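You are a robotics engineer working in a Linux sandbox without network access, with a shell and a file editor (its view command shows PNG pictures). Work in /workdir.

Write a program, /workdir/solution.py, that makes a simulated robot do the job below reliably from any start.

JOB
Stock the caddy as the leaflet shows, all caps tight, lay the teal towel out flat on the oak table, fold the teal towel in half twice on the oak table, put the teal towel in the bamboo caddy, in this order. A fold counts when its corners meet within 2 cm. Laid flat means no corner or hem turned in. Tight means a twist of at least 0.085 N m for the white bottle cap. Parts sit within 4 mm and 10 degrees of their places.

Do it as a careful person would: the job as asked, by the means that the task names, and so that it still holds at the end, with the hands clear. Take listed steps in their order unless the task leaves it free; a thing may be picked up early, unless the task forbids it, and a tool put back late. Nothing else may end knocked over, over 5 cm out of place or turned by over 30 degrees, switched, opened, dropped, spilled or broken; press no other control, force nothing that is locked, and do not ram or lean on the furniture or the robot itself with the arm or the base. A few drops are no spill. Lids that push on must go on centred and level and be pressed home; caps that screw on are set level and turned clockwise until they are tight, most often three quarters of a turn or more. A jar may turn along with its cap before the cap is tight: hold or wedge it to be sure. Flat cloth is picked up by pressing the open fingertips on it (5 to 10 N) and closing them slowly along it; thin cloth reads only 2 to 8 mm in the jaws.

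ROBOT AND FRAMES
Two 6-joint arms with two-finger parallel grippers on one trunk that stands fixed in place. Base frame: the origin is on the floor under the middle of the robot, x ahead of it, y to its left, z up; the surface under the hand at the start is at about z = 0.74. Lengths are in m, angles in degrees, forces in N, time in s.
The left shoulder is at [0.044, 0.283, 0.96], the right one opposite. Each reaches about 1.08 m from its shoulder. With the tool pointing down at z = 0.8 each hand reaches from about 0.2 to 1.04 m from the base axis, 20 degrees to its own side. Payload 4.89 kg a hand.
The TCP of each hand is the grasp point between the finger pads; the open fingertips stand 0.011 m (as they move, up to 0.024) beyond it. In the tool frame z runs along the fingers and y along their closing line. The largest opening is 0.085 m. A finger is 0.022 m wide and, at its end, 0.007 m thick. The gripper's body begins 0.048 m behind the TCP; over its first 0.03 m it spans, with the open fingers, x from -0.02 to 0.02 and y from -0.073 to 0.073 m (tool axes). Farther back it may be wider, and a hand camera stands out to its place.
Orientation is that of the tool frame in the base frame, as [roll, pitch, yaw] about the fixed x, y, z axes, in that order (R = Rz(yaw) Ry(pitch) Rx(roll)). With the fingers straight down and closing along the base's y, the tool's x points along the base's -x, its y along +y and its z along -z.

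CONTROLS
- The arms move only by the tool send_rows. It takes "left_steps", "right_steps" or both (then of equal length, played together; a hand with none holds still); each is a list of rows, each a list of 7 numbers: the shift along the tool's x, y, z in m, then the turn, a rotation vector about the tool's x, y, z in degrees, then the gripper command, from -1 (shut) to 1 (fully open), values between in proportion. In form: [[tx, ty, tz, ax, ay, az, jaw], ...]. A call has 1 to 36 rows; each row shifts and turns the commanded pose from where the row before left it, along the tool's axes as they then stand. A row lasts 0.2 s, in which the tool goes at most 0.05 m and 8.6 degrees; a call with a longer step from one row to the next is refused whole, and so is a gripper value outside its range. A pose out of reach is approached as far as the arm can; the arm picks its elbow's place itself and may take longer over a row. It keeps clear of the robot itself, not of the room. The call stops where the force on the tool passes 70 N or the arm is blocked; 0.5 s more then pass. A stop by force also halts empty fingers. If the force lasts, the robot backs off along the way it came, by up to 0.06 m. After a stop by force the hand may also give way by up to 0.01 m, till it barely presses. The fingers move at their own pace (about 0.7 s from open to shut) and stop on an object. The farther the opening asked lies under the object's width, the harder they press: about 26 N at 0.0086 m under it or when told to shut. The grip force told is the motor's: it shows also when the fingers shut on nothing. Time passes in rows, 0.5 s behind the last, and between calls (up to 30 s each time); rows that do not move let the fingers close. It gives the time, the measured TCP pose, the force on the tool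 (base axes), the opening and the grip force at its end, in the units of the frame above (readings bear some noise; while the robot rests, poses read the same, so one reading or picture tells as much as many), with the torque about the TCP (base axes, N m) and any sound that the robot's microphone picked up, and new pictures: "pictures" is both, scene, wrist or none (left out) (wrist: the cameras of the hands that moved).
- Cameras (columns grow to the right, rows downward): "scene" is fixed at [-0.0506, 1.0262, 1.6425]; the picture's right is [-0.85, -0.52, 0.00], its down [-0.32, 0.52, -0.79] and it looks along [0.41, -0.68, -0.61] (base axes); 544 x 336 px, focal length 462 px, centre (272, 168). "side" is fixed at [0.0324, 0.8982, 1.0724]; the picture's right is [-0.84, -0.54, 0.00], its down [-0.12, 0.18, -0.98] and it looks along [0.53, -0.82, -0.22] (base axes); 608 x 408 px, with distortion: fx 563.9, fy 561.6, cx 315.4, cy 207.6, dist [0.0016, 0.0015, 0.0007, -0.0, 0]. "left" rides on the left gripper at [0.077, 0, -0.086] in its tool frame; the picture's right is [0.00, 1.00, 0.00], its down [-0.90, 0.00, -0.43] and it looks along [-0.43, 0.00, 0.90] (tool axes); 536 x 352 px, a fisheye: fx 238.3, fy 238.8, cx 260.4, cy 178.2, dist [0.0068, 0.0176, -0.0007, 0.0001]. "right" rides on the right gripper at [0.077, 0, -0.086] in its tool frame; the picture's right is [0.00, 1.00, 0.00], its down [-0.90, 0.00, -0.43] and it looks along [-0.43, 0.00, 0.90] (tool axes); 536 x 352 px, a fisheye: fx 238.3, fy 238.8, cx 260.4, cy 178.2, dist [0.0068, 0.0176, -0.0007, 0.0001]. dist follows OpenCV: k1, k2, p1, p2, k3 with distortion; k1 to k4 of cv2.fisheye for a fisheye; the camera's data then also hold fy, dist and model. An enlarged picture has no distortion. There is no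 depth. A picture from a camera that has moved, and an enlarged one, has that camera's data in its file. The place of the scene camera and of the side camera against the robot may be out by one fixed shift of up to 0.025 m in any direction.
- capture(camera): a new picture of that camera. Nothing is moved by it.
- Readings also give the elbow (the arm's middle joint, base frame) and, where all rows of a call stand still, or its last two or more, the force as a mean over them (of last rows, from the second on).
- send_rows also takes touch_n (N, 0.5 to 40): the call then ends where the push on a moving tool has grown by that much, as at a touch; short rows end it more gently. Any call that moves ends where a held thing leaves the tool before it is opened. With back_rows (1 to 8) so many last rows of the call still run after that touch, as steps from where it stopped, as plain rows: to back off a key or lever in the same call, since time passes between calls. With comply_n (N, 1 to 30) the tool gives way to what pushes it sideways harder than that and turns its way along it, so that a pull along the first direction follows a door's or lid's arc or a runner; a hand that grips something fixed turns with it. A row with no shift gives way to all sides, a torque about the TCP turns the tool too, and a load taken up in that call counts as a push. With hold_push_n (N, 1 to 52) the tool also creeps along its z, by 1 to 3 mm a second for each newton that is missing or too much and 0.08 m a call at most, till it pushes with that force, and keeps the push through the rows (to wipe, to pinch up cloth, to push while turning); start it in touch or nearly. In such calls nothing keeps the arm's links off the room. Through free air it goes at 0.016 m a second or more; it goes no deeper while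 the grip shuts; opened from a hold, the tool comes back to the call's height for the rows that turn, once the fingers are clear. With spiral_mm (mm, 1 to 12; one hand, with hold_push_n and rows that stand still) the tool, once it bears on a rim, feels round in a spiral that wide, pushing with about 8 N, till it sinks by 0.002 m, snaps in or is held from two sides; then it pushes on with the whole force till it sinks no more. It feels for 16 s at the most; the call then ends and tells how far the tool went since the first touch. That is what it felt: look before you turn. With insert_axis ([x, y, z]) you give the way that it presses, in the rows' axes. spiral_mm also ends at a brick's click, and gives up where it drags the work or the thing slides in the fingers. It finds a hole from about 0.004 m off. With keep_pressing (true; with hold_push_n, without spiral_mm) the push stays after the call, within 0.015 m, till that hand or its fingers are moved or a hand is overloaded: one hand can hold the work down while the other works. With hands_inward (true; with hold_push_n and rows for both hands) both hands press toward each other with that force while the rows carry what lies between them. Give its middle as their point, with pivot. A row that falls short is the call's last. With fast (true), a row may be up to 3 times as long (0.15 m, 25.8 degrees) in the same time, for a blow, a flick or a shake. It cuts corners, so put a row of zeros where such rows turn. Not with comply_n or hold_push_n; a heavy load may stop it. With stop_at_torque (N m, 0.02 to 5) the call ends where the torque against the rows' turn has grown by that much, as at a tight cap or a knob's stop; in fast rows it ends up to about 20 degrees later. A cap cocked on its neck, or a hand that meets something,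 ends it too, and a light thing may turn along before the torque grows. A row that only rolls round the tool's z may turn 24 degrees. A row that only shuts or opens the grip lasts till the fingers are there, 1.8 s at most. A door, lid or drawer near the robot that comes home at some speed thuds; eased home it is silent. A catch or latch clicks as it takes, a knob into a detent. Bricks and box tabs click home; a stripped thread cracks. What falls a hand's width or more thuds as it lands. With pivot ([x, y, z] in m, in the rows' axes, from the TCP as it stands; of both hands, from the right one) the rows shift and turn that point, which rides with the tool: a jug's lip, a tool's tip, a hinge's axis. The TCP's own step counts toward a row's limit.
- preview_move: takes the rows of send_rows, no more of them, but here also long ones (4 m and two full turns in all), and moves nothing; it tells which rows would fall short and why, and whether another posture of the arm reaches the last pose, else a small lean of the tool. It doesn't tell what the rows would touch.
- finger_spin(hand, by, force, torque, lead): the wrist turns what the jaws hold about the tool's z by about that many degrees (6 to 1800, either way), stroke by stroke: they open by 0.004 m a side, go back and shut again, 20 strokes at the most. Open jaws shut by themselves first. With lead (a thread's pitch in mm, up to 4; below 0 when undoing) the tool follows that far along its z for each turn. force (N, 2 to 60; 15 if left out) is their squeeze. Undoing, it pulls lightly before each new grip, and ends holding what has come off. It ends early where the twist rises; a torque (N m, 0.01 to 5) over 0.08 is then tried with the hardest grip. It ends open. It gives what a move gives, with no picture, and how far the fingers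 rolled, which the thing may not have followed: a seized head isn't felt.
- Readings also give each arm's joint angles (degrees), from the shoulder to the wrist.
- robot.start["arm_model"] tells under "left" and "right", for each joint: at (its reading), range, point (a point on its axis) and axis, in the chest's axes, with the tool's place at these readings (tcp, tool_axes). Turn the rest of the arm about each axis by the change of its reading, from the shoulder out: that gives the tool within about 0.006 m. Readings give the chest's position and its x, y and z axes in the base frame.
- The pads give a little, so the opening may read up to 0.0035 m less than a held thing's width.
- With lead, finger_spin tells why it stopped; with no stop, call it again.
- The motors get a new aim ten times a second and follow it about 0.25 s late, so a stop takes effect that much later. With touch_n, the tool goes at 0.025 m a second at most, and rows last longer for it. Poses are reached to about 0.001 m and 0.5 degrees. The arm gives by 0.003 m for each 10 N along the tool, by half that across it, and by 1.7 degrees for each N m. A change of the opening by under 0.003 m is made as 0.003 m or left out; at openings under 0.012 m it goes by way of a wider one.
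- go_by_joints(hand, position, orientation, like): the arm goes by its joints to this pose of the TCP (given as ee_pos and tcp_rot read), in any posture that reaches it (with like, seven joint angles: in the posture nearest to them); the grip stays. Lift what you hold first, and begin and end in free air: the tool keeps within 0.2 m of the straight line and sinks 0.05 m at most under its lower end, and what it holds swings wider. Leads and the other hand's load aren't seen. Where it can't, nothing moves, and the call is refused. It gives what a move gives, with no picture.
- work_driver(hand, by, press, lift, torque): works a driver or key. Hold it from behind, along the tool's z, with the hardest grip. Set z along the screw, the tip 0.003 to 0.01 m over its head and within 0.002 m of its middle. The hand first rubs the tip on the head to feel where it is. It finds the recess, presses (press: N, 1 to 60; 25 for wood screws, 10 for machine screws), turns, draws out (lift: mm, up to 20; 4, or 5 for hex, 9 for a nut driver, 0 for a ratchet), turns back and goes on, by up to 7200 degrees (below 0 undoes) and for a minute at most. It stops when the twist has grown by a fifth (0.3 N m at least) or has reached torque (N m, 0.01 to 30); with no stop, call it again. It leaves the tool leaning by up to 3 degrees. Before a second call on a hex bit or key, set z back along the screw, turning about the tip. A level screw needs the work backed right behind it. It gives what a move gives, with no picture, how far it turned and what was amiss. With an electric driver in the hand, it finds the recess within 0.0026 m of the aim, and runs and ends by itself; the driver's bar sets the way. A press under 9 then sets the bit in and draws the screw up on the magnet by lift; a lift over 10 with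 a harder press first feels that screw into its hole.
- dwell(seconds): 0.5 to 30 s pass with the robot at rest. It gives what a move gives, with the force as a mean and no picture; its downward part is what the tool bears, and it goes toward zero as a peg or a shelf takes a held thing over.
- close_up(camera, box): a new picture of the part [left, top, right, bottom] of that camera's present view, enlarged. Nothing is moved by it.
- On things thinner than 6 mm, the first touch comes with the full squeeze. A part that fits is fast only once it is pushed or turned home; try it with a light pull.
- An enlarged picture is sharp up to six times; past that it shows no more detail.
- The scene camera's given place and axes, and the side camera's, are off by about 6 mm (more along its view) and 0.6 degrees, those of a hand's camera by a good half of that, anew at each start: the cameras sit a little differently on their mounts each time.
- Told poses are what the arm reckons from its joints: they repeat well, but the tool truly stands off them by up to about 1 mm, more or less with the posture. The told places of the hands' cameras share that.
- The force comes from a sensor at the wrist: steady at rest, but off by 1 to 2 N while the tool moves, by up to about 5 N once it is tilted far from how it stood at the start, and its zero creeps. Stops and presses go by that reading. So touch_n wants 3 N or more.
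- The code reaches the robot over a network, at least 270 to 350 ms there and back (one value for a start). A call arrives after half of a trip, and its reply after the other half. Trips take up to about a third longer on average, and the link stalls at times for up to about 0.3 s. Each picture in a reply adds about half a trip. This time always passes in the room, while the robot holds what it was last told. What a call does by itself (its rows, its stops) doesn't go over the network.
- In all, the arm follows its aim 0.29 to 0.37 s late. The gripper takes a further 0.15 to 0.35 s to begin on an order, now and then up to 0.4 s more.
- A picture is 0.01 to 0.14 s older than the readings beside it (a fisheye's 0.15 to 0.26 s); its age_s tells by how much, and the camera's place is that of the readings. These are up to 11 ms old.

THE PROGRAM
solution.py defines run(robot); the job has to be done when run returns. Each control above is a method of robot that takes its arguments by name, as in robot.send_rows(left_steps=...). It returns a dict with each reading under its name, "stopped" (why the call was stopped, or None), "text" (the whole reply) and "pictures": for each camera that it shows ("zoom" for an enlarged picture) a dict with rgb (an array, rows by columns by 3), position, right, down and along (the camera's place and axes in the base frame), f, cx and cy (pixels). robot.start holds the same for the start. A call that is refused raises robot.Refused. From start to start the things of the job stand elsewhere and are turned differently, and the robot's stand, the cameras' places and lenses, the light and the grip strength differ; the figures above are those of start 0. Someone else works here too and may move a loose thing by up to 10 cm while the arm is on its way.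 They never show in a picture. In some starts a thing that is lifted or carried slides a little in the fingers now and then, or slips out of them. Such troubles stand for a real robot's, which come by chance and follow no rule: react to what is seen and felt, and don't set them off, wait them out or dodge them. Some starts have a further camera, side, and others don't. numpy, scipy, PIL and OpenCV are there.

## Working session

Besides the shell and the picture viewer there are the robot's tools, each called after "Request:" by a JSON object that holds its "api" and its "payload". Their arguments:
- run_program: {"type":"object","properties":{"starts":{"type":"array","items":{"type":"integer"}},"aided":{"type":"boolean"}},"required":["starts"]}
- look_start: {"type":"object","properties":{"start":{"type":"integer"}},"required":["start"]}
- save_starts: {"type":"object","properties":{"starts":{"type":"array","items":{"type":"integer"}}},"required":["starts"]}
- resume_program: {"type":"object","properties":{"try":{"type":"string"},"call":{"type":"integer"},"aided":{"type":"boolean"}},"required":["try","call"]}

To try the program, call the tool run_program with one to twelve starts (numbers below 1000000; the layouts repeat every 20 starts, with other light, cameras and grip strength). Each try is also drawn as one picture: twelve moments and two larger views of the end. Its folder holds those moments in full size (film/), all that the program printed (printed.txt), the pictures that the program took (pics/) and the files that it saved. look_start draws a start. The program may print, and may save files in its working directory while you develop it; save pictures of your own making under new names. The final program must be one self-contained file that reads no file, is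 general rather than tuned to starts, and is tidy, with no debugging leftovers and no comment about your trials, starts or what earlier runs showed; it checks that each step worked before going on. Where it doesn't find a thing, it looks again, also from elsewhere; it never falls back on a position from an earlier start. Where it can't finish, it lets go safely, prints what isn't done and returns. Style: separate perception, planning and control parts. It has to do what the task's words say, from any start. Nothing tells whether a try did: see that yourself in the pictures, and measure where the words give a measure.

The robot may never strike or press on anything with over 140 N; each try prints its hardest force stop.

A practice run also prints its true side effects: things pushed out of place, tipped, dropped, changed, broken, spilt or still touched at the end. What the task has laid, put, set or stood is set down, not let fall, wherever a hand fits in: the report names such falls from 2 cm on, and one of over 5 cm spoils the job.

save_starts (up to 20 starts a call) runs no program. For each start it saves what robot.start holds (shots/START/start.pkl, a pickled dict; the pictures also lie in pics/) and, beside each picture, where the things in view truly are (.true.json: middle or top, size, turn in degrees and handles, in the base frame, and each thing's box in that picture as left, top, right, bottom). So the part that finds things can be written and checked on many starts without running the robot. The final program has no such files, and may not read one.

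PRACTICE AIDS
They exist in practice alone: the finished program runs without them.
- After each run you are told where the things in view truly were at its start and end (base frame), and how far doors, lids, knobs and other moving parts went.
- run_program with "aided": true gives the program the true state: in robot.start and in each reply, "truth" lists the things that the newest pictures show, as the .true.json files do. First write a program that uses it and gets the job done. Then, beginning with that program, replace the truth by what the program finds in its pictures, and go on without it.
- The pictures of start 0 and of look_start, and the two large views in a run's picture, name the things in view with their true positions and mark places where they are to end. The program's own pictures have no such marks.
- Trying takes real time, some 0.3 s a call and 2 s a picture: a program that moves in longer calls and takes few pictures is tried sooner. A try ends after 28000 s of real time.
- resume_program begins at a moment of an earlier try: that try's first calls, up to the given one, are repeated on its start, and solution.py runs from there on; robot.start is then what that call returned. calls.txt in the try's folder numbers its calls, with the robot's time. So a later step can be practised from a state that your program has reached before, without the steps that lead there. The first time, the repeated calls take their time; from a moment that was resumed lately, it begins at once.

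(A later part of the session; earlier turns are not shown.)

```bash
cd /workdir && cat src/i_stock.py
```

```text
# ======================================================================================
# The job: looking round
# ======================================================================================

PARKED = {"left": (vec(0.45, 0.42, 1.08), downward()), "right": (vec(0.45, -0.45, 1.08), downward())}
SURVEY_Z = TABLE_Z + 0.34
SURVEY_STOPS = [((0.62, 0.10), (0.62, -0.45)), ((0.62, 0.42), (0.62, -0.22)),
                ((0.38, 0.42), (0.40, -0.22)), ((0.38, 0.10), (0.40, -0.45))]
FURTHER_STOPS = [((0.50, 0.58), (0.50, -0.30)), ((0.72, 0.28), (0.45, -0.45)),
                 ((0.50, 0.25), (0.50, -0.55)), ((0.50, -0.10), (0.50, -0.55))]
SEARCH_GRID = Grid((0.16, -0.40), (0.95, 0.72), 0.002)


def persist(step, tries, recover=lambda: None):
    """Runs the step until it works, recovering after each setback."""
    for attempt in range(tries):
        try:
            if attempt:
                recover()
            return step()
        except Setback as setback:
            print("setback:", setback)
            if attempt == tries - 1:
                raise


def tour(rig, stops, hands=("left",)):
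    """Views from over the table."""
    views = []
    for stop in stops:
        goals = {hand: (vec(xy, SURVEY_Z), downward()) for hand, xy in zip(("left", "right"), stop)}
        rig.travel(goals, opening=0.085)
        views += [rig.look(hand) for hand in hands]
    return views


def calibrate(rig, hand, views, caddy, over, yaws):
    """Fits the camera's mount and the caddy to these views and to close ones from several sides."""
    for yaw in yaws:
        rig.travel({hand: (over, downward(yaw))}, opening=0.085, settle=1)
        views = views + [rig.look(hand)]
    return fit_caddy(views, caddy, calibrate=True, windows=(0.008, 0.006, 0.004, 0.003, 0.002))


def find_caddy(rig, views, standing=()):
    for stops in (None, FURTHER_STOPS):
        views = views + tour(rig, stops) if stops else views
        rough = search_caddy(views, Grid((0.15, -0.35), (0.95, 0.70), 0.003))
        caddy, share = fit_caddy(views, rough, standing, windows=(0.012, 0.008, 0.005))
        if share > 0.3:
            return caddy
    raise Setback("the caddy was not found")


def refit_caddy(scene, view, held=()):
    """Measures where the caddy stands now; gives how far that is from where it was thought to be."""
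    standing = scene.others() + list(held)
    caddy, share = fit_caddy([view], scene.caddy, standing, windows=(0.005, 0.003, 0.002))
    if share < 0.45:
        rough = search_caddy([view], Grid.around(scene.caddy.middle, 0.3, 0.003))
        caddy, share = max((caddy, share), fit_caddy([view], rough, standing), key=lambda fit: fit[1])
    shift = dist(caddy.pocket(BRUSH), scene.caddy.pocket(BRUSH)) + dist(caddy.middle, scene.caddy.middle)
    if share < (0.45 if shift > 0.004 else 0.22):
        raise Setback("the caddy is not in view")
    if shift > 0.004:
        for part in filter(scene.in_caddy, scene.feet):
            local = scene.caddy.axes @ (scene.feet[part][:2] - scene.caddy.middle)
            scene.feet[part] = vec(caddy.place(local), scene.feet[part][2])
    scene.caddy = caddy
    return shift


def best_place(scene, views, part, grid, good):
    """The foot of the best match for the part on the table, if it is good or stands well out from the next."""
    allowed = scene.caddy.gap(grid.xy) > part.radius - 0.004
    for other, foot in scene.others(part):
        allowed &= dist(grid.xy, foot[:2]) > other.radius + part.radius - 0.004
    (mark, foot), (next_mark, _), *_ = search_part(views, part, grid, allowed, scene.others(part)) + [(0, None)] * 2
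    return foot if mark > np.clip(next_mark + 0.2, 0.48, good) else None


def find_part(rig, scene, part, views):
    """Finds the part in these views, or else from other places."""
    for stops, good in ((None, 0.68), (FURTHER_STOPS, 0.62)):
        views = views + tour(rig, stops) if stops else views
        foot = best_place(scene, views, part, SEARCH_GRID, good)
        if foot is not None:
            scene.feet[part] = foot
            return
    raise Setback(f"the {part.name} was not found")


def places_of_fallen(rig, scene, part, lost_at):
    """Guesses at the middle of a part that has fallen, however it may lie, the likeliest first."""
    views, grid = tour(rig, SURVEY_STOPS), Grid((0.16, -0.30), (0.90, 0.68), 0.003)
    half, allowed = vec(0, 0, part.height / 2), scene.table.grid.read(scene.table.thing_gap, grid.xy) > 0
    foot = best_place(scene, views, part, SEARCH_GRID, 0.68)
    guesses = [foot + half] if foot is not None and dist(foot[:2], lost_at[:2]) < 0.25 else []
    if part is LID:
        allowed &= dist(grid.xy, lost_at[:2]) < 0.17
        guesses += [ring_centre(views, part, grid, allowed), disc_centre(views, part, grid, allowed, scene.others())]
    else:
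        for other, foot in scene.others():
            allowed &= dist(grid.xy, foot[:2]) > other.radius
        guesses.append(colour_centre(views, scene.first_views, part, grid, allowed))
    yield from (guess for guess in guesses + [scene.home(part) + half] if guess is not None)
    find_part(rig, scene, part, views)
    yield scene.feet.pop(part) + half


def find_towel(rig, views=()):
    for stops in (None, SURVEY_STOPS, FURTHER_STOPS):
        views = tour(rig, stops, ("left", "right")) if stops else views
        place = rough_towel_place(views) if views else None
        if place is not None:
            return place
    raise Setback("the towel was not found")


def survey(rig):
    """Calibrates the hands' cameras on the caddy, and finds the parts, the towel and the free table."""
    views = tour(rig, SURVEY_STOPS, ("left", "right"))
    left, right = views[::2], views[1::2]
    caddy = find_caddy(rig, left)
    rig.travel({"left": PARKED["left"]})
    over_tray = caddy.place(TRAY[0]) + 0.06 * unit(SHOULDERS["right"] - caddy.middle)
    _, right_share = calibrate(rig, "right", right, caddy, vec(over_tray, TRAVEL_Z + 0.03), (0, 90))
    rig.travel({"right": PARKED["right"]})
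    caddy, share = calibrate(rig, "left", left, caddy, vec(caddy.place((0.09, 0)), TRAVEL_Z + 0.01), (-90, 0, 90))
    if min(share, right_share) < 0.45:
        raise Setback("the caddy's edges did not fit")
    scene = Scene(caddy, towel=find_towel(rig, right), first_views=left)
    for part in (BOTTLE, JAR, BRUSH) + CLOSURES:
        find_part(rig, scene, part, left)
    scene.table = TableMap(views, scene.others())
    return scene


# ======================================================================================
# The job: stocking the caddy, with the left hand
# ======================================================================================

class Stocker:
    hand = "left"

    def __init__(self, rig, scene):
        self.rig, self.scene = rig, scene
        self.hold = self.hold_width = self.last_seen = None

    def go(self, *poses, **options):
        self.rig.move({self.hand: list(poses)}, **options)

    def feel(self, position, force, **options):
        """Moves gently; tells whether the hand got there without a touch."""
        return self.rig.try_move({self.hand: [(position, None)]}, touch_n=force, **options)

    @property
    def held_foot(self):
        return self.rig.position(self.hand) + self.rig.axes(self.hand) @ self.hold.foot

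    # ---- keeping track of things that may have been moved

    def refit_caddy(self, view):
        return refit_caddy(self.scene, view, [(self.hold.part, self.held_foot)] if self.hold else [])

    def refit_part(self, view, part, least):
        """Measures where the part stands now; gives how far that is from where it was thought to be."""
        before, standing = self.scene.feet[part], self.scene.others(part)
        foot = fit_part([view], part, before, 0.005, standing)
        mark = likeness(view, part, foot, standing) or 0
        if mark < 0.5:
            elsewhere = best_place(self.scene, [view], part, Grid.around(before, 0.14, 0.002), 0.6)
            if elsewhere is not None:
                foot = elsewhere
            elif mark < least:
                del self.scene.feet[part]
                find_part(self.rig, self.scene, part, tour(self.rig, SURVEY_STOPS))
                return np.inf
        self.scene.feet[part] = foot
        return dist(foot, before)

    # ---- taking, carrying and setting down

    def choose_grasp(self, part):
        foot = self.scene.feet[part]
        for pitch in (0, 15, 25, 35):
            for yaw in grasp_options(self.scene, part, foot, pitch)[:3]:
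                position, axes = grasp_pose(part, foot, yaw, pitch)
                if self.rig.reaches({self.hand: [self.rig.raised(self.hand, TRAVEL_Z),
                                                 (at_height(position, TRAVEL_Z + 0.02), axes),
                                                 (position - vec(0, 0, 0.004), None)]}):
                    return yaw, pitch
        raise Setback(f"there is no way to take the {part.name}")

    def approach(self, part):
        """Brings the open fingers right over the part, wherever it stands by then."""
        for _ in range(5):
            yaw, pitch = self.choose_grasp(part)
            position, axes = grasp_pose(part, self.scene.feet[part], yaw, pitch)
            self.rig.travel({self.hand: (at_height(position, TRAVEL_Z + 0.01), axes)}, opening=approach_opening(part))
            if self.refit_part(self.rig.look(self.hand), part, 0.36) > 0.006:
                continue
            position, _ = grasp_pose(part, self.scene.feet[part], yaw, pitch)
            low = self.scene.feet[part][2] + part.height + 0.036
            self.go((at_height(position, low), axes), step=0.025, settle=1)
            if self.refit_part(self.rig.look(self.hand), part, 0.26) < 0.006:
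                return yaw, pitch
        raise Setback(f"the {part.name} did not stay in its place")

    def close_on(self, part):
        self.rig.grip([self.hand], 0.0)
        self.hold_width = self.rig.width(self.hand)
        if not -0.008 < self.hold_width - part.grip_width < 0.005:
            raise Setback(f"the fingers did not close on the {part.name}")

    def grasp(self, part):
        rig = self.rig
        yaw, pitch = self.approach(part)
        foot = self.scene.feet[part]
        if not self.feel(grasp_pose(part, foot, yaw, pitch)[0], 5):
            raise Setback(f"the fingers met something on the way to the {part.name}")
        self.close_on(part)
        self.hold = Hold(part, (foot - rig.position(self.hand)) @ rig.axes(self.hand) * (1, 0, 1), pitch)
        del self.scene.feet[part]

    def take(self, part):
        """Takes the part with the hand upright; one that stands too near for that is first moved outward."""
        self.grasp(part)
        if self.hold.pitch:
            self.set_aside()
            self.grasp(part)

    def carry_over(self, pose):
        here = self.rig.position(self.hand), self.rig.axes(self.hand)
        self.go(*carrying_path(self.scene, self.hold, here, pose), step=0.025, settle=1)

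    def carry(self, goal, yaw):
        """Brings the held part upright over the goal, and looks at its seat in the jaws."""
        self.carry_over(self.hold.pose_for(goal, yaw))
        return self.check_hold()

    def check_hold(self):
        view = self.rig.look(self.hand)
        if self.rig.width(self.hand) < self.hold_width - 0.006:
            raise Setback(f"the {self.hold.part.name} left the fingers")
        self.hold.foot += slide_in_jaws(view, self.hold.part, self.held_foot) * -view.tool_rot[2]
        return view

    def let_go(self, rise=True):
        """Opens the fingers a little and draws them straight up."""
        part, foot = self.hold.part, self.held_foot
        self.rig.grip([self.hand], part.grip_width + 0.014)
        self.hold = None
        self.scene.feet[part] = foot
        if rise:
            self.go(self.rig.raised(self.hand, max(TRAVEL_Z, foot[2] + part.height + 0.05)), step=0.03)

    def set_aside(self):
        part = self.hold.part
        spot = spare_place(self.scene, part, self.held_foot)
        yaw = placing_yaw(self.scene, self.hold, spot)
        self.carry(spot, yaw)
        self.feel(self.hold.pose_for(spot, yaw)[0], 5)
        self.let_go()
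        self.scene.feet[part][2] = TABLE_Z

    # ---- after a mishap

    def open_hand(self):
        """Lowers what the fingers may hold till it touches, opens them and raises the hand."""
        rig, self.hold = self.rig, None
        if rig.aims[self.hand] == 0:
            if rig.width(self.hand) > 0.015:
                self.feel(at_height(rig.position(self.hand), TABLE_Z), 4)
            rig.grip([self.hand], min(rig.width(self.hand) + 0.016, 0.085))
        self.go(rig.raised(self.hand, TRAVEL_Z + 0.02), step=0.03)

    def recover(self):
        """Frees the hand, setting aside what it holds."""
        if self.hold:
            self.last_seen = self.held_foot
            if self.rig.width(self.hand) > self.hold_width - 0.006 and PITCHES[0] < self.hold.pitch < PITCHES[1]:
                self.set_aside()
        self.open_hand()

    def first_reachable(self, poses):
        for index, (position, axes) in enumerate(poses):
            way = [self.rig.raised(self.hand, TRAVEL_Z), (at_height(position, TRAVEL_Z), axes), (position, None)]
            if self.rig.reaches({self.hand: way}):
                return index
        raise Setback("a fallen part is out of reach, or hemmed in")

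    def measure_lie(self, part, guesses):
        """How the part lies, seen from several sides, at the first of these places that shows it."""
        for middle in guesses:
            views = []
            for pose in circling_poses(self.scene, middle):
                if self.rig.reaches({self.hand: [self.rig.raised(self.hand, TRAVEL_Z), pose]}):
                    self.rig.travel({self.hand: pose}, opening=0.085, settle=1)
                    views.append(self.rig.look(self.hand))
            lie, mark = fit_lie(views, part, middle, self.scene.caddy) if len(views) > 1 else (None, 0)
            if mark > 0.48 and not self.scene.is_taken(lie.middle):
                self.last_seen = lie.middle
                return lie
        raise Setback(f"the fallen {part.name} cannot be made out")

    def turn_up(self, part, lie):
        """Takes the fallen part and sets it down on the free table, as upright as one grip allows; gives its middle."""
        grasps = righting_grasps(self.scene, part, lie)
        (position, axes), hold, tilt = grasps[self.first_reachable([grasp[0] for grasp in grasps])]
        self.rig.travel({self.hand: (at_height(position, TRAVEL_Z), axes)}, opening=part.grip_width + 0.016)
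        self.feel(position, 4)
        self.close_on(part)
        self.hold = hold
        spot = spare_place(self.scene, part, lie.middle, room=0.05 if abs(hold.pitch) < 20 else 0.13)
        poses = setting_down_poses(self.scene, hold, tilt, spot)
        self.carry_over(poses[self.first_reachable(poses)])
        self.open_hand()
        return spot + vec(0, 0, part.radius if abs(tilt) == 90 else part.height / 2)

    def retrieve(self, part):
        """Finds a part that has fallen, and sees to it that it stands upright on the table or in its own place."""
        guesses = places_of_fallen(self.rig, self.scene, part, self.last_seen)
        for _ in range(5):
            lie = self.measure_lie(part, guesses)
            foot = lie.middle - part.height / 2 * lie.axis
            for place in (at_height(foot, TABLE_Z), self.scene.home(part)):
                if lie.tilt < 6 and dist(foot, place) < 0.0055 and self.scene.caddy.headroom(place[None]) >= 0:
                    self.scene.feet[part] = place
                    return
            guesses = [self.turn_up(part, lie)]
        raise Setback(f"the {part.name} did not come to stand upright")

    # ---- the bodies

    def carry_to_pocket(self):
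        for _ in range(3):
            goal = vec(self.scene.caddy.pocket(self.hold.part), CADDY_FLOOR_Z)
            yaw = placing_yaw(self.scene, self.hold, goal)
            if self.refit_caddy(self.carry(goal, yaw)) < 0.006:
                return vec(self.scene.caddy.pocket(self.hold.part), CADDY_FLOOR_Z), yaw
        raise Setback("the caddy did not stay in its place")

    def stand(self, body):
        """Stands the body in its pocket."""
        if self.scene.in_caddy(body):
            return
        self.take(body)
        goal, yaw = self.carry_to_pocket()
        self.go(self.hold.pose_for(at_height(goal, self.held_foot[2]), yaw), step=0.02, settle=1)
        floor = self.hold.pose_for(goal, yaw)[0]
        if not self.feel(floor, 4) and self.held_foot[2] > CADDY_TOP_Z - 0.008:
            self.rig.press([self.hand], 8, spiral_mm=4)
            if self.held_foot[2] < CADDY_TOP_Z - 0.003:
                self.feel(at_height(self.rig.position(self.hand), floor[2]), 8)
        if self.held_foot[2] > CADDY_FLOOR_Z + 0.012:
            raise Setback(f"the {body.name} did not go into its pocket")
        self.let_go()
        self.scene.feet[body] = goal
        view = self.rig.look(self.hand)
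        foot = fit_part([view], body, goal, 0.004, self.scene.others(body))
        if (likeness(view, body, foot, self.scene.others(body)) or 0) < 0.3:
            del self.scene.feet[body]
            raise Setback(f"the {body.name} is not in its pocket")
        self.scene.feet[body] = foot

    # ---- the closures

    def carry_to_body(self):
        """Brings the held closure over its body, measured from where the closure does not hide it."""
        closure = self.hold.part
        body, seat = SEATS[closure]
        for _ in range(3):
            foot = self.scene.feet[body]
            yaw = placing_yaw(self.scene, self.hold, foot + vec(0, 0, seat), skip=(body,))
            view = self.carry(foot + vec(0.045 * heading(yaw), body.height + 0.01), yaw)
            if self.refit_caddy(view) < 0.006:
                standing = self.scene.others(body) + [(closure, self.held_foot)]
                foot = self.scene.feet[body] = fit_part([view], body, self.scene.feet[body], 0.003, standing)
                height = max(self.held_foot[2], foot[2] + body.height + 0.01)
                self.go(self.hold.pose_for(at_height(foot, height), yaw), step=0.02, settle=1)
                return foot + vec(0, 0, seat), yaw
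        raise Setback("the caddy did not stay in its place")

    def press_top(self, closure, force):
        """Presses on the closure with the shut fingertips; gives how far its top stands over where it belongs."""
        body, seat = SEATS[closure]
        home = self.scene.feet[body] + vec(0, 0, seat + closure.height + tip_length(0))
        self.rig.grip([self.hand], 0.0)
        self.go((home + vec(0, 0, 0.022), downward(yaw_of(self.rig.axes(self.hand)))), step=0.025)
        self.feel(home - vec(0, 0, 0.006), 4)
        self.rig.press([self.hand], force)
        proud = self.rig.position(self.hand)[2] - home[2]
        self.go(self.rig.raised(self.hand, TRAVEL_Z + 0.01), step=0.03)
        return proud

    def set_on(self, closure):
        self.take(closure)
        seat, yaw = self.carry_to_body()
        self.feel(self.hold.pose_for(seat, yaw)[0], 4)
        self.rig.press([self.hand], 8)
        if self.held_foot[2] > seat[2] + 0.005:
            self.rig.press([self.hand], 8, spiral_mm=3)
        if self.held_foot[2] > seat[2] + 0.005:
            raise Setback(f"the {closure.name} did not go onto its body")
        self.rig.press([self.hand], 15)
        self.let_go()
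        self.scene.feet[closure] = seat

    def push_on(self, closure):
        """Sets the closure on its body and presses it home."""
        if not self.scene.in_caddy(closure):
            self.set_on(closure)
        proud = self.press_top(closure, 28)
        if proud > 0.003:
            proud = self.press_top(closure, 40)
        if abs(proud) > 0.003:
            del self.scene.feet[closure]
            raise Setback(f"the {closure.name} is not home")

    # ---- the screw cap

    def regrip_cap(self, yaw, z):
        """Opens the fingers round the cap, turns them back and closes them over the pocket's middle."""
        position = at_height(self.scene.caddy.pocket(BOTTLE), z)
        self.rig.grip([self.hand], CAP.grip_width + 0.014)
        self.go((position + vec(0, 0, 0.007), downward(yaw)), step=0.01, spin=8.5)
        self.go((position, None), settle=1)
        self.rig.grip([self.hand], 0.0)
        if abs(self.rig.width(self.hand) - CAP.grip_width) > 0.004:
            raise Setback("the fingers did not close on the cap")

    def start_cap(self):
        """Sets the cap level on the neck and turns it into the thread."""
        self.take(CAP)
        seat, yaw = self.carry_to_body()
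        self.feel(self.hold.pose_for(seat + vec(0, 0, 0.006), yaw)[0], 4)
        self.rig.press([self.hand], 8)
        if self.held_foot[2] > seat[2] + 0.009:
            self.rig.press([self.hand], 8, spiral_mm=3)
        if self.held_foot[2] > seat[2] + 0.009:
            raise Setback("the cap did not go onto the neck")
        self.rig.roll(self.hand, yaw + 125, 8, hold_push_n=8, stop_at_torque=0.06)
        self.let_go(rise=False)
        self.scene.feet[CAP] = seat

    def twist_cap(self, grip_z, lean):
        """One hard twist; tells whether the cap withstood it, with the fingertips clear of the bottle's shoulder.

        The bottle is kept from turning along by a hard push, or else by leaning it till it jams in its pocket.
        """
        rig, caddy = self.rig, self.scene.caddy
        self.regrip_cap(wrap(caddy.yaw + 85, 180) + 25, grip_z)
        upright, push = rig.position(self.hand), 8 if lean else min(0.7 * rig.squeeze(self.hand), 24)
        if lean:
            self.go(*jamming_path(caddy, upright, rig.axes(self.hand), lean), step=0.004, spin=3, settle=2)
        start = rig.position(self.hand)
        rig.press([self.hand], push, rows=2)
        rig.roll(self.hand, 40, 2, hold_push_n=push, stop_at_torque=CAP_TWIST)
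        tight = "torque" in (rig.stopped or "") and rig.position(self.hand)[2] > start[2] - 0.006
        if lean:
            rig.try_move({self.hand: [(upright, downward(yaw_of(rig.axes(self.hand))))]}, step=0.004, spin=3)
            rig.press([self.hand], 5, rows=2)
        return tight

    def tighten_cap(self):
        """Runs the cap down stroke by stroke, then twists it tight."""
        grip_z = self.scene.feet[CAP][2] + CAP.grip_height + 0.002
        for stroke in range(4):
            self.regrip_cap(110, grip_z + 0.002 * (stroke == 0))
            self.rig.roll(self.hand, 230, 8, hold_push_n=8, stop_at_torque=0.06)
            if self.rig.stopped:
                break
        if not any(self.twist_cap(grip_z, lean) for lean in (0, 15, 15, 16, 17)):
            raise Setback("the cap did not get tight")

    def screw_on(self, cap):
        if self.scene.in_caddy(cap):
            self.rig.travel({self.hand: (self.scene.feet[cap] + vec(0, 0, 0.04), downward())}, opening=0.04)
        else:
            self.start_cap()
        self.tighten_cap()
        self.rig.grip([self.hand], cap.grip_width + 0.014)
        self.go(self.rig.raised(self.hand, TRAVEL_Z), step=0.03)
        if abs(self.press_top(cap, 5)) > 0.002:
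            raise Setback("the cap is not right down")

    # ---- all in turn

    def put(self, part, action):
        if part not in self.scene.feet:
            self.retrieve(part)
        self.last_seen = self.scene.feet[part]
        action(part)

    def stock(self):
        for part, action in zip(BODIES + CLOSURES, [self.stand] * 3 + [self.push_on] * 2 + [self.screw_on]):
            persist(lambda: self.put(part, action), 6, self.recover)
```

```bash
cd /workdir && cat src/a_head.py src/b_see.py
```

```text
"""Stock the caddy, then flatten the teal towel, fold it twice and lay it in the caddy's tray.

The file has five parts: what is known about the things, perception, planning, control, and the
job's steps, which tie the others together. Lengths are in m, angles in degrees, forces in N.
"""
import itertools
from dataclasses import dataclass, field

import cv2
import numpy as np
from scipy import ndimage
from scipy.spatial.transform import Rotation

# ======================================================================================
# The things of the job
# ======================================================================================

TABLE_Z = 0.74
CADDY_TOP_Z = TABLE_Z + 0.032
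CADDY_FLOOR_Z = TABLE_Z + 0.010
TOWEL_SIDE = 0.30

# Rectangles (middle, half sizes) in the caddy's frame, whose x runs from the tray to the pockets.
CADDY_BODY = ((0.0, 0.0), (0.145, 0.105))
TRAY = ((-0.040, 0.0), (0.097, 0.097))
POCKETS = {
    "brush": ((0.105, -0.070), (0.0132, 0.0132)),
    "jar": ((0.105, 0.0), (0.0302, 0.0302)),
    "bottle": ((0.105, 0.066), (0.0232, 0.0232)),
}


@dataclass(frozen=True)
class Part:
    """A solid of revolution that stands on its foot."""
    name: str
    profile: tuple       # (radius, height) from the foot to the top
    rims: tuple          # which points of the profile are sharp rims
    face: int            # which of them bounds the face that shows from above
    tint: tuple          # that face's log(G/R) and log(B/G)
    flank: tuple         # the tint of its side, and the height up to which it has that tint
    grip_height: float   # of the grasp point over the foot
    grip_width: float

    @property
    def tinted(self):
        """Whether its flanks stand out from wood by their colour."""
        return self.name in ("brush", "bottle", "cover")

    @property
    def height(self):
        return self.profile[-1][1]

    @property
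    def radius(self):
        return max(radius for radius, _ in self.profile)


WHITE, PINK, GREEN = (-0.03, -0.05), (-0.37, 0.0), (0.10, -0.15)
BLUE, ROSE, BAMBOO = (0.25, 0.08), (-0.48, 0.13), (-0.21, -0.35)

BRUSH = Part("brush", ((0.011, 0.0), (0.011, 0.045), (0.0095, 0.060), (0.013, 0.077), (0.0108, 0.077),
                       (0.0108, 0.092), (0.008, 0.094)), (0, 3, 4, 5), 5, (-0.05, -0.07), (PINK, 0.077), 0.060, 0.025)
JAR = Part("jar", ((0.028, 0.0), (0.028, 0.059), (0.0255, 0.059), (0.0255, 0.0655), (0.0233, 0.0665)),
           (0, 1, 3, 4), 4, WHITE, (GREEN, 0.066), 0.055, 0.056)
BOTTLE = Part("bottle", ((0.021, 0.0), (0.021, 0.079), (0.009, 0.091), (0.009, 0.102)),
              (0, 1, 2, 3), 1, BLUE, (BLUE, 0.102), 0.068, 0.042)
COVER = Part("cover", ((0.014, 0.0), (0.0138, 0.025), (0.011, 0.027)), (0, 1), 1, ROSE, (ROSE, 0.027), 0.030, 0.028)
LID = Part("lid", ((0.029, 0.0), (0.0288, 0.014)), (0, 1), 1, BAMBOO, (BAMBOO, 0.014), 0.0225, 0.058)
CAP = Part("cap", ((0.0125, 0.0), (0.0125, 0.018)), (0, 1), 1, WHITE, (WHITE, 0.018), 0.0265, 0.025)

BODIES = (BRUSH, JAR, BOTTLE)
CLOSURES = (COVER, LID, CAP)
# The body that each closure goes on, and the height of its foot over that body's when it is home.
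SEATS = {COVER: (BRUSH, 0.075), LID: (JAR, 0.058), CAP: (BOTTLE, 0.090)}
CAP_TWIST = 0.15      # N m at the wrist: a margin over the 0.085 that counts as tight


class Setback(Exception):
    """A step did not go as it should."""


# ======================================================================================
# Geometry
# ======================================================================================

def vec(*items):
    return np.hstack(items).astype(float)


def unit(v):
    return v / (np.linalg.norm(v, axis=-1, keepdims=True) + 1e-12)


def dist(a, b):
    return np.linalg.norm(np.subtract(a, b), axis=-1)


def cross2(a, b):
    return a[..., 0] * b[..., 1] - a[..., 1] * b[..., 0]


def left_of(d):
    return np.stack([-d[..., 1], d[..., 0]], -1)


def heading(degrees):
    return np.stack([np.cos(np.radians(degrees)), np.sin(np.radians(degrees))], -1)


def bearing(d):
    return np.degrees(np.arctan2(d[..., 1], d[..., 0]))


def wrap(degrees, period=360):
    return (degrees + period / 2) % period - period / 2


def at_height(xy, z):
    xy = np.asarray(xy, float)
    return np.concatenate([xy[..., :2], np.full(xy.shape[:-1] + (1,), float(z))], -1)


def turn(axis, degrees):
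    return Rotation.from_rotvec(np.multiply(axis, degrees), degrees=True).as_matrix()


def downward(yaw=0.0, pitch=0.0):
    """Tool axes with the fingers down; at yaw 0 they close along y, with the camera nearest the robot."""
    return turn((0, 0, 1), yaw) @ turn((0, 1, 0), pitch) @ np.diag([-1.0, 1.0, -1.0])


def leaned(direction, degrees):
    """The turn that tips the top of the tool toward this direction."""
    return turn(vec(left_of(direction), 0), degrees)


def yaw_of(axes):
    return wrap(bearing(axes[:2, 1]) - 90)


def pitch_of(axes):
    return np.degrees(np.arcsin(axes[2, 0]))


def revolved(flat):
    """Pairs of (radius, height), turned round the z axis in 24 steps."""
    return np.array([vec(radius * way, height) for radius, height in flat for way in heading(np.arange(0, 360, 15))])


def tip_length(opening):
    """How far the fingertips stand beyond the grasp point."""
    return 0.024 - 0.013 * (opening / 0.085) ** 2.5


class Grid:
    """Square cells over a rectangle of the base frame's x-y plane; rows run along x."""

    def __init__(self, low, high, cell):
        self.low, self.cell = vec(low), cell
        axes = [np.arange(a, b + cell / 2, cell) for a, b in zip(low, high)]
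        self.xy = np.stack(np.meshgrid(*axes, indexing="ij"), -1)
        self.shape = self.xy.shape[:2]

    @classmethod
    def around(cls, middle, half, cell):
        return cls(vec(middle[:2]) - half, vec(middle[:2]) + half, cell)

    def read(self, values, xy):
        """The values at these places; outside, those of the nearest cell."""
        index = np.clip(np.rint((xy - self.low) / self.cell).astype(int), 0, np.subtract(self.shape, 1))
        return values[index[..., 0], index[..., 1]]

    def offsets(self, radius):
        """The offsets of a square kernel's cells from its middle."""
        steps = np.arange(-int(radius / self.cell) - 1, int(radius / self.cell) + 2) * self.cell
        return np.stack(np.meshgrid(steps, steps, indexing="ij"), -1)

    def ring_mean(self, values, inner, outer):
        r = np.linalg.norm(self.offsets(outer), axis=-1)
        kernel = ((r >= inner) & (r <= outer)).astype(np.float32)
        return cv2.filter2D(values.astype(np.float32), -1, kernel / kernel.sum())


@dataclass
class Caddy:
    middle: np.ndarray
    yaw: float

    @property
    def axes(self):
        return np.array([heading(self.yaw), heading(self.yaw + 90)])

    def place(self, local):
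        return self.middle + np.asarray(local) @ self.axes

    def pocket(self, part):
        return self.place(POCKETS[part.name][0])

    def gap(self, xy):
        """The distance of these places from the caddy's outside, 0 within it."""
        local = np.abs((xy - self.middle) @ self.axes.T)
        return np.linalg.norm(np.maximum(local - CADDY_BODY[1], 0), axis=-1)

    def within_tray(self, xy):
        """The distance of these places from the tray's walls, 0 outside it."""
        return np.maximum(np.min(TRAY[1] - np.abs((xy - self.place(TRAY[0])) @ self.axes.T), axis=-1), 0)

    def headroom(self, points):
        """How high the lowest of the points stands over the table or the caddy's floor."""
        return np.min(points[..., 2] - np.where(self.gap(points[..., :2]) > 0, TABLE_Z, CADDY_FLOOR_Z), axis=-1)


@dataclass
class Lie:
    """How a fallen part lies: its middle, and the direction from its foot to its top."""
    middle: np.ndarray
    axis: np.ndarray

    @property
    def tilt(self):
        return np.degrees(np.arccos(np.clip(self.axis[..., 2], -1, 1)))


@dataclass
class Hold:
    """How a part sits in the hand: its foot in the tool's frame, and the tool's pitch that sets it upright."""
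    part: Part
    foot: np.ndarray
    pitch: float

    @property
    def points(self):
        return self.foot + revolved(self.part.profile) @ downward(0, self.pitch)

    def pose_for(self, foot, yaw):
        axes = downward(yaw, self.pitch)
        return foot - axes @ self.foot, axes


# ======================================================================================
# Perception: pictures
# ======================================================================================

OAK_TINT = np.array([-0.22, -0.33])   # log(G/R), log(B/G) of the table top in neutral light


def ramp(value, zero, one):
    return np.clip((value - zero) / (one - zero), 0.0, 1.0)


def picture_axes(picture):
    axes = np.array([picture["right"], picture["down"], picture["along"]], float).T
    return Rotation.from_matrix(axes).as_matrix()


class Mount:
    """Where a hand's camera sits: as told, and its error (shift, turn), both in the camera's axes."""

    def __init__(self, picture, tool_pos):
        self.lever = (np.asarray(picture["position"], float) - tool_pos) @ picture_axes(picture)
        self.error = np.zeros(6)


class View:
    """A hand camera's picture, placed by the tool's pose and the camera's mount."""

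    def __init__(self, picture, tool_pos, tool_rot, opening, mount, cast=None):
        self.picture, self.mount, self.told_axes = picture, mount, picture_axes(picture)
        self.tool_pos, self.tool_rot, self.opening = tool_pos, tool_rot, opening
        self.fisheye = picture.get("model") == "fisheye"
        rgb = picture["rgb"].astype(np.float32)
        self.rgb = cv2.GaussianBlur(rgb, (0, 0), 0.6 if self.fisheye else 1.2)
        self.cast = self._colour_cast() if cast is None else cast

    def _colour_cast(self):
        log = np.log(self.rgb[::4, ::4].reshape(-1, 3) + 4)
        tint = np.diff(log[log[:, 1] > 4.0], axis=1) - OAK_TINT
        cast = np.zeros(2)
        for window in (0.16, 0.10, 0.07):
            wood = tint[np.linalg.norm(tint - cast, axis=1) < window]
            if len(wood) > 200:
                cast = np.median(wood, axis=0)
        return cast

    @property
    def position(self):
        return self.tool_pos + self.told_axes @ (self.mount.lever + self.mount.error[:3])

    def project(self, points):
        axes = self.told_axes @ Rotation.from_rotvec(self.mount.error[3:]).as_matrix()
        x, y, z = np.moveaxis((points - self.position) @ axes, -1, 0)
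        lens = self.picture
        if self.fisheye:
            r = np.hypot(x, y) + 1e-12
            angle = np.arctan2(r, z)
            scale = angle * np.polyval([*lens["dist"][::-1], 1.0], angle ** 2) / r
        else:
            scale = 1 / np.maximum(z, 1e-6)
        return np.stack([lens["f"] * x * scale + lens["cx"] - 0.5,
                         lens.get("fy", lens["f"]) * y * scale + lens["cy"] - 0.5], -1)

    def pixel_size(self, points):
        """The length that the finest detail of the picture spans at these points."""
        return dist(points, self.position) / self.picture["f"] * (1.0 if self.fisheye else 2.0)

    def sees(self, points):
        """Whether the points are in the picture and not behind the hand's own fingers."""
        pixel = self.project(points)
        size = np.array(self.rgb.shape[1::-1])
        seen = np.all((pixel > 3) & (pixel < size - 4), axis=-1)
        if self.fisheye:
            seen &= dist(pixel, size / 2) < 0.47 * size[0]
        eye = (self.position - self.tool_pos) @ self.tool_rot
        ray = (points - self.position) @ self.tool_rot
        for side in (0.012, -0.012):
            share = (side - eye[0]) / np.minimum(ray[..., 0], -1e-9)
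            outward = np.abs(eye[1] + share * ray[..., 1]) - self.opening / 2
            back = tip_length(self.opening) + 0.003 - (eye[2] + share * ray[..., 2])
            finger = (outward > -0.003) & (back > 0) & (outward < 0.014 + 1.2 * back)
            seen &= ~((share < 1) & (finger | (back > 0.07)))
        return seen

    def sample(self, points):
        pixel = self.project(points).astype(np.float32)
        flat = pixel.reshape(-1, 2)
        flat = np.pad(flat, ((0, -len(flat) % 1024), (0, 0))).reshape(-1, 1024, 2)
        rgb = cv2.remap(self.rgb, flat, None, cv2.INTER_LINEAR, borderMode=cv2.BORDER_REPLICATE)
        return rgb.reshape(-1, 3)[:pixel.size // 2].reshape(pixel.shape[:-1] + (3,))

    def tint(self, rgb):
        """The colours' log(G/R) and log(B/G) in neutral light; glare counts as white."""
        glare = ramp(rgb.min(-1, keepdims=True), 220, 240)
        return (1 - glare) * (np.diff(np.log(rgb + 4), axis=-1) - self.cast) + glare * WHITE

    def contrast(self, points, normals):
        """The colour steps against the normals at points (places, trials, 3), as shares of each place's brightness."""
        step = normals * self.pixel_size(points)[..., None]
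        inner, outer = self.sample(points - step), self.sample(points + step)
        return (inner - outer) / (0.5 * (inner + outer).mean((1, 2), keepdims=True) + 20)


# ======================================================================================
# Perception: the caddy, and the cameras' mounts
# ======================================================================================

def robust_fit(misfit, values, scale, pull):
    """Least squares that discounts errors beyond `scale`; `pull` draws each value toward zero."""
    for _ in range(4):
        error = misfit(values)
        slopes = np.stack([(misfit(values + step) - error) * 100 for step in np.eye(len(values)) / 100], -1)
        weighted = slopes.T / (1 + (error / scale) ** 2)
        stiffness = weighted @ slopes + np.diag(pull + 1e-6)
        values = values - np.linalg.solve(stiffness, weighted @ error + pull * values)
    return values


def caddy_edges(spacing):
    """Points on the borders of the caddy's top face, and the directions in which that face ends."""
    points, normals = [], []
    for (middle, half), sense in [(CADDY_BODY, 1), (TRAY, -1)] + [(p, -1) for p in POCKETS.values()]:
        for side in np.array([(1, 0), (0, 1), (-1, 0), (0, -1)], float):
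            span = abs(left_of(side) @ half) - 0.004
            for along in np.linspace(-span, span, max(3, int(2 * span / spacing))):
                points.append(middle + side * half + along * left_of(side))
                normals.append(sense * side)
    return np.array(points), np.array(normals)


def search_caddy(views, grid):
    """The caddy's rough pose: where the brightness steps at its height match its edges best."""
    slope, count = np.zeros(grid.shape + (2,)), np.zeros(grid.shape)
    points = at_height(grid.xy, CADDY_TOP_Z)
    for view in views:
        rgb = view.sample(points)
        tint = view.tint(rgb) - OAK_TINT
        wooden = ndimage.binary_erosion((tint[..., 1] < 0.12) & (np.abs(tint[..., 0]) < 0.25), iterations=2)
        shade = np.log(rgb.mean(-1) + 10)
        steps = np.stack([ndimage.gaussian_filter(shade, 1.2, order=o) for o in ((1, 0), (0, 1))], -1)
        seen = view.sees(points)
        slope += np.clip(steps, -0.06, 0.06) * (seen & wooden)[..., None]
        count += seen
    slope = (slope / np.maximum(count, 1)[..., None]).astype(np.float32)
    edge_points, edge_normals = caddy_edges(0.004)
    reach = int(0.185 / grid.cell)
    best_score, best = -1.0, None
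    for yaw in np.arange(-180, 180, 3.0):
        axes = Caddy(np.zeros(2), yaw).axes
        cells = np.rint(edge_points @ axes / grid.cell).astype(int) + reach
        kernel = np.zeros((2 * reach + 1, 2 * reach + 1, 2), np.float32)
        np.add.at(kernel, tuple(cells.T), -edge_normals @ axes)
        score = sum(cv2.filter2D(slope[..., k], -1, kernel[..., k], borderType=cv2.BORDER_CONSTANT)
                    for k in (0, 1))
        if score.max() > best_score:
            best_score, best = score.max(), Caddy(grid.xy.reshape(-1, 2)[score.argmax()], yaw)
    return best


def measure_caddy_edges(view, caddy, window, standing):
    """Edges found near those of the model: model points, pixels, picture normals and weights."""
    local, outward = caddy_edges(0.004)
    points = at_height(caddy.place(local), CADDY_TOP_Z)
    normals = at_height(outward @ caddy.axes, 0)
    seen = view.sees(points - window * normals) & view.sees(points + window * normals)
    for part, foot in standing:
        seen &= ~hidden_by(part, foot, view.position, points, margin=0.004)
    shifts = np.linspace(-window, window, 41)
    line = points[:, None] + shifts[:, None] * normals[:, None]
    step = view.contrast(line, normals[:, None]).mean(-1)
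    peak = step.argmax(1)
    strength = step.max(1)
    good = seen & (peak > 0) & (peak < len(shifts) - 1) & (strength > 0.04)
    crest = np.maximum(step - 0.8 * strength[:, None], 0) * (np.abs(np.arange(41) - peak[:, None]) <= 6)
    found = points + normals * (crest @ shifts / (crest.sum(1) + 1e-9))[:, None]
    pixels = view.project(found)
    across = left_of(unit(view.project(found + 0.001 * np.cross(normals, (0, 0, 1))) - pixels))
    return local[good], pixels[good], across[good], ramp(strength[good], 0.0, 0.2), seen.sum()


def fit_caddy(views, caddy, standing=(), calibrate=False, windows=(0.006, 0.003, 0.002)):
    """Refines the caddy's pose and, if asked, the camera's mount. Also gives the share of edges that fit."""
    mount = views[0].mount
    prior = np.array([0.004, 0.004, 0.006, 0.007, 0.007, 0.007])

    def apply(values):
        if calibrate:
            mount.error = values[3:] * prior
        return Caddy(values[:2] / 100, values[2])

    def misfit(values):
        trial = apply(values)
        errors = [weight * np.sum((view.project(at_height(trial.place(local), CADDY_TOP_Z)) - pixels) * across, -1)
                  for view, (local, pixels, across, weight, _) in zip(views, edges)]
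        return np.concatenate(errors)

    values = vec(caddy.middle * 100, caddy.yaw, mount.error / prior if calibrate else [])
    for window in windows:
        edges = [measure_caddy_edges(view, apply(values), window, standing) for view in views]
        if sum(len(found[0]) for found in edges) < 20:
            return caddy, 0.0
        values = robust_fit(misfit, values, scale=0.4, pull=vec(0, 0, 0, np.full(len(values) - 3, 1.0)))
    share = np.sum(np.abs(misfit(values)) < 0.6) / sum(found[-1] for found in edges)
    return apply(values), share
```

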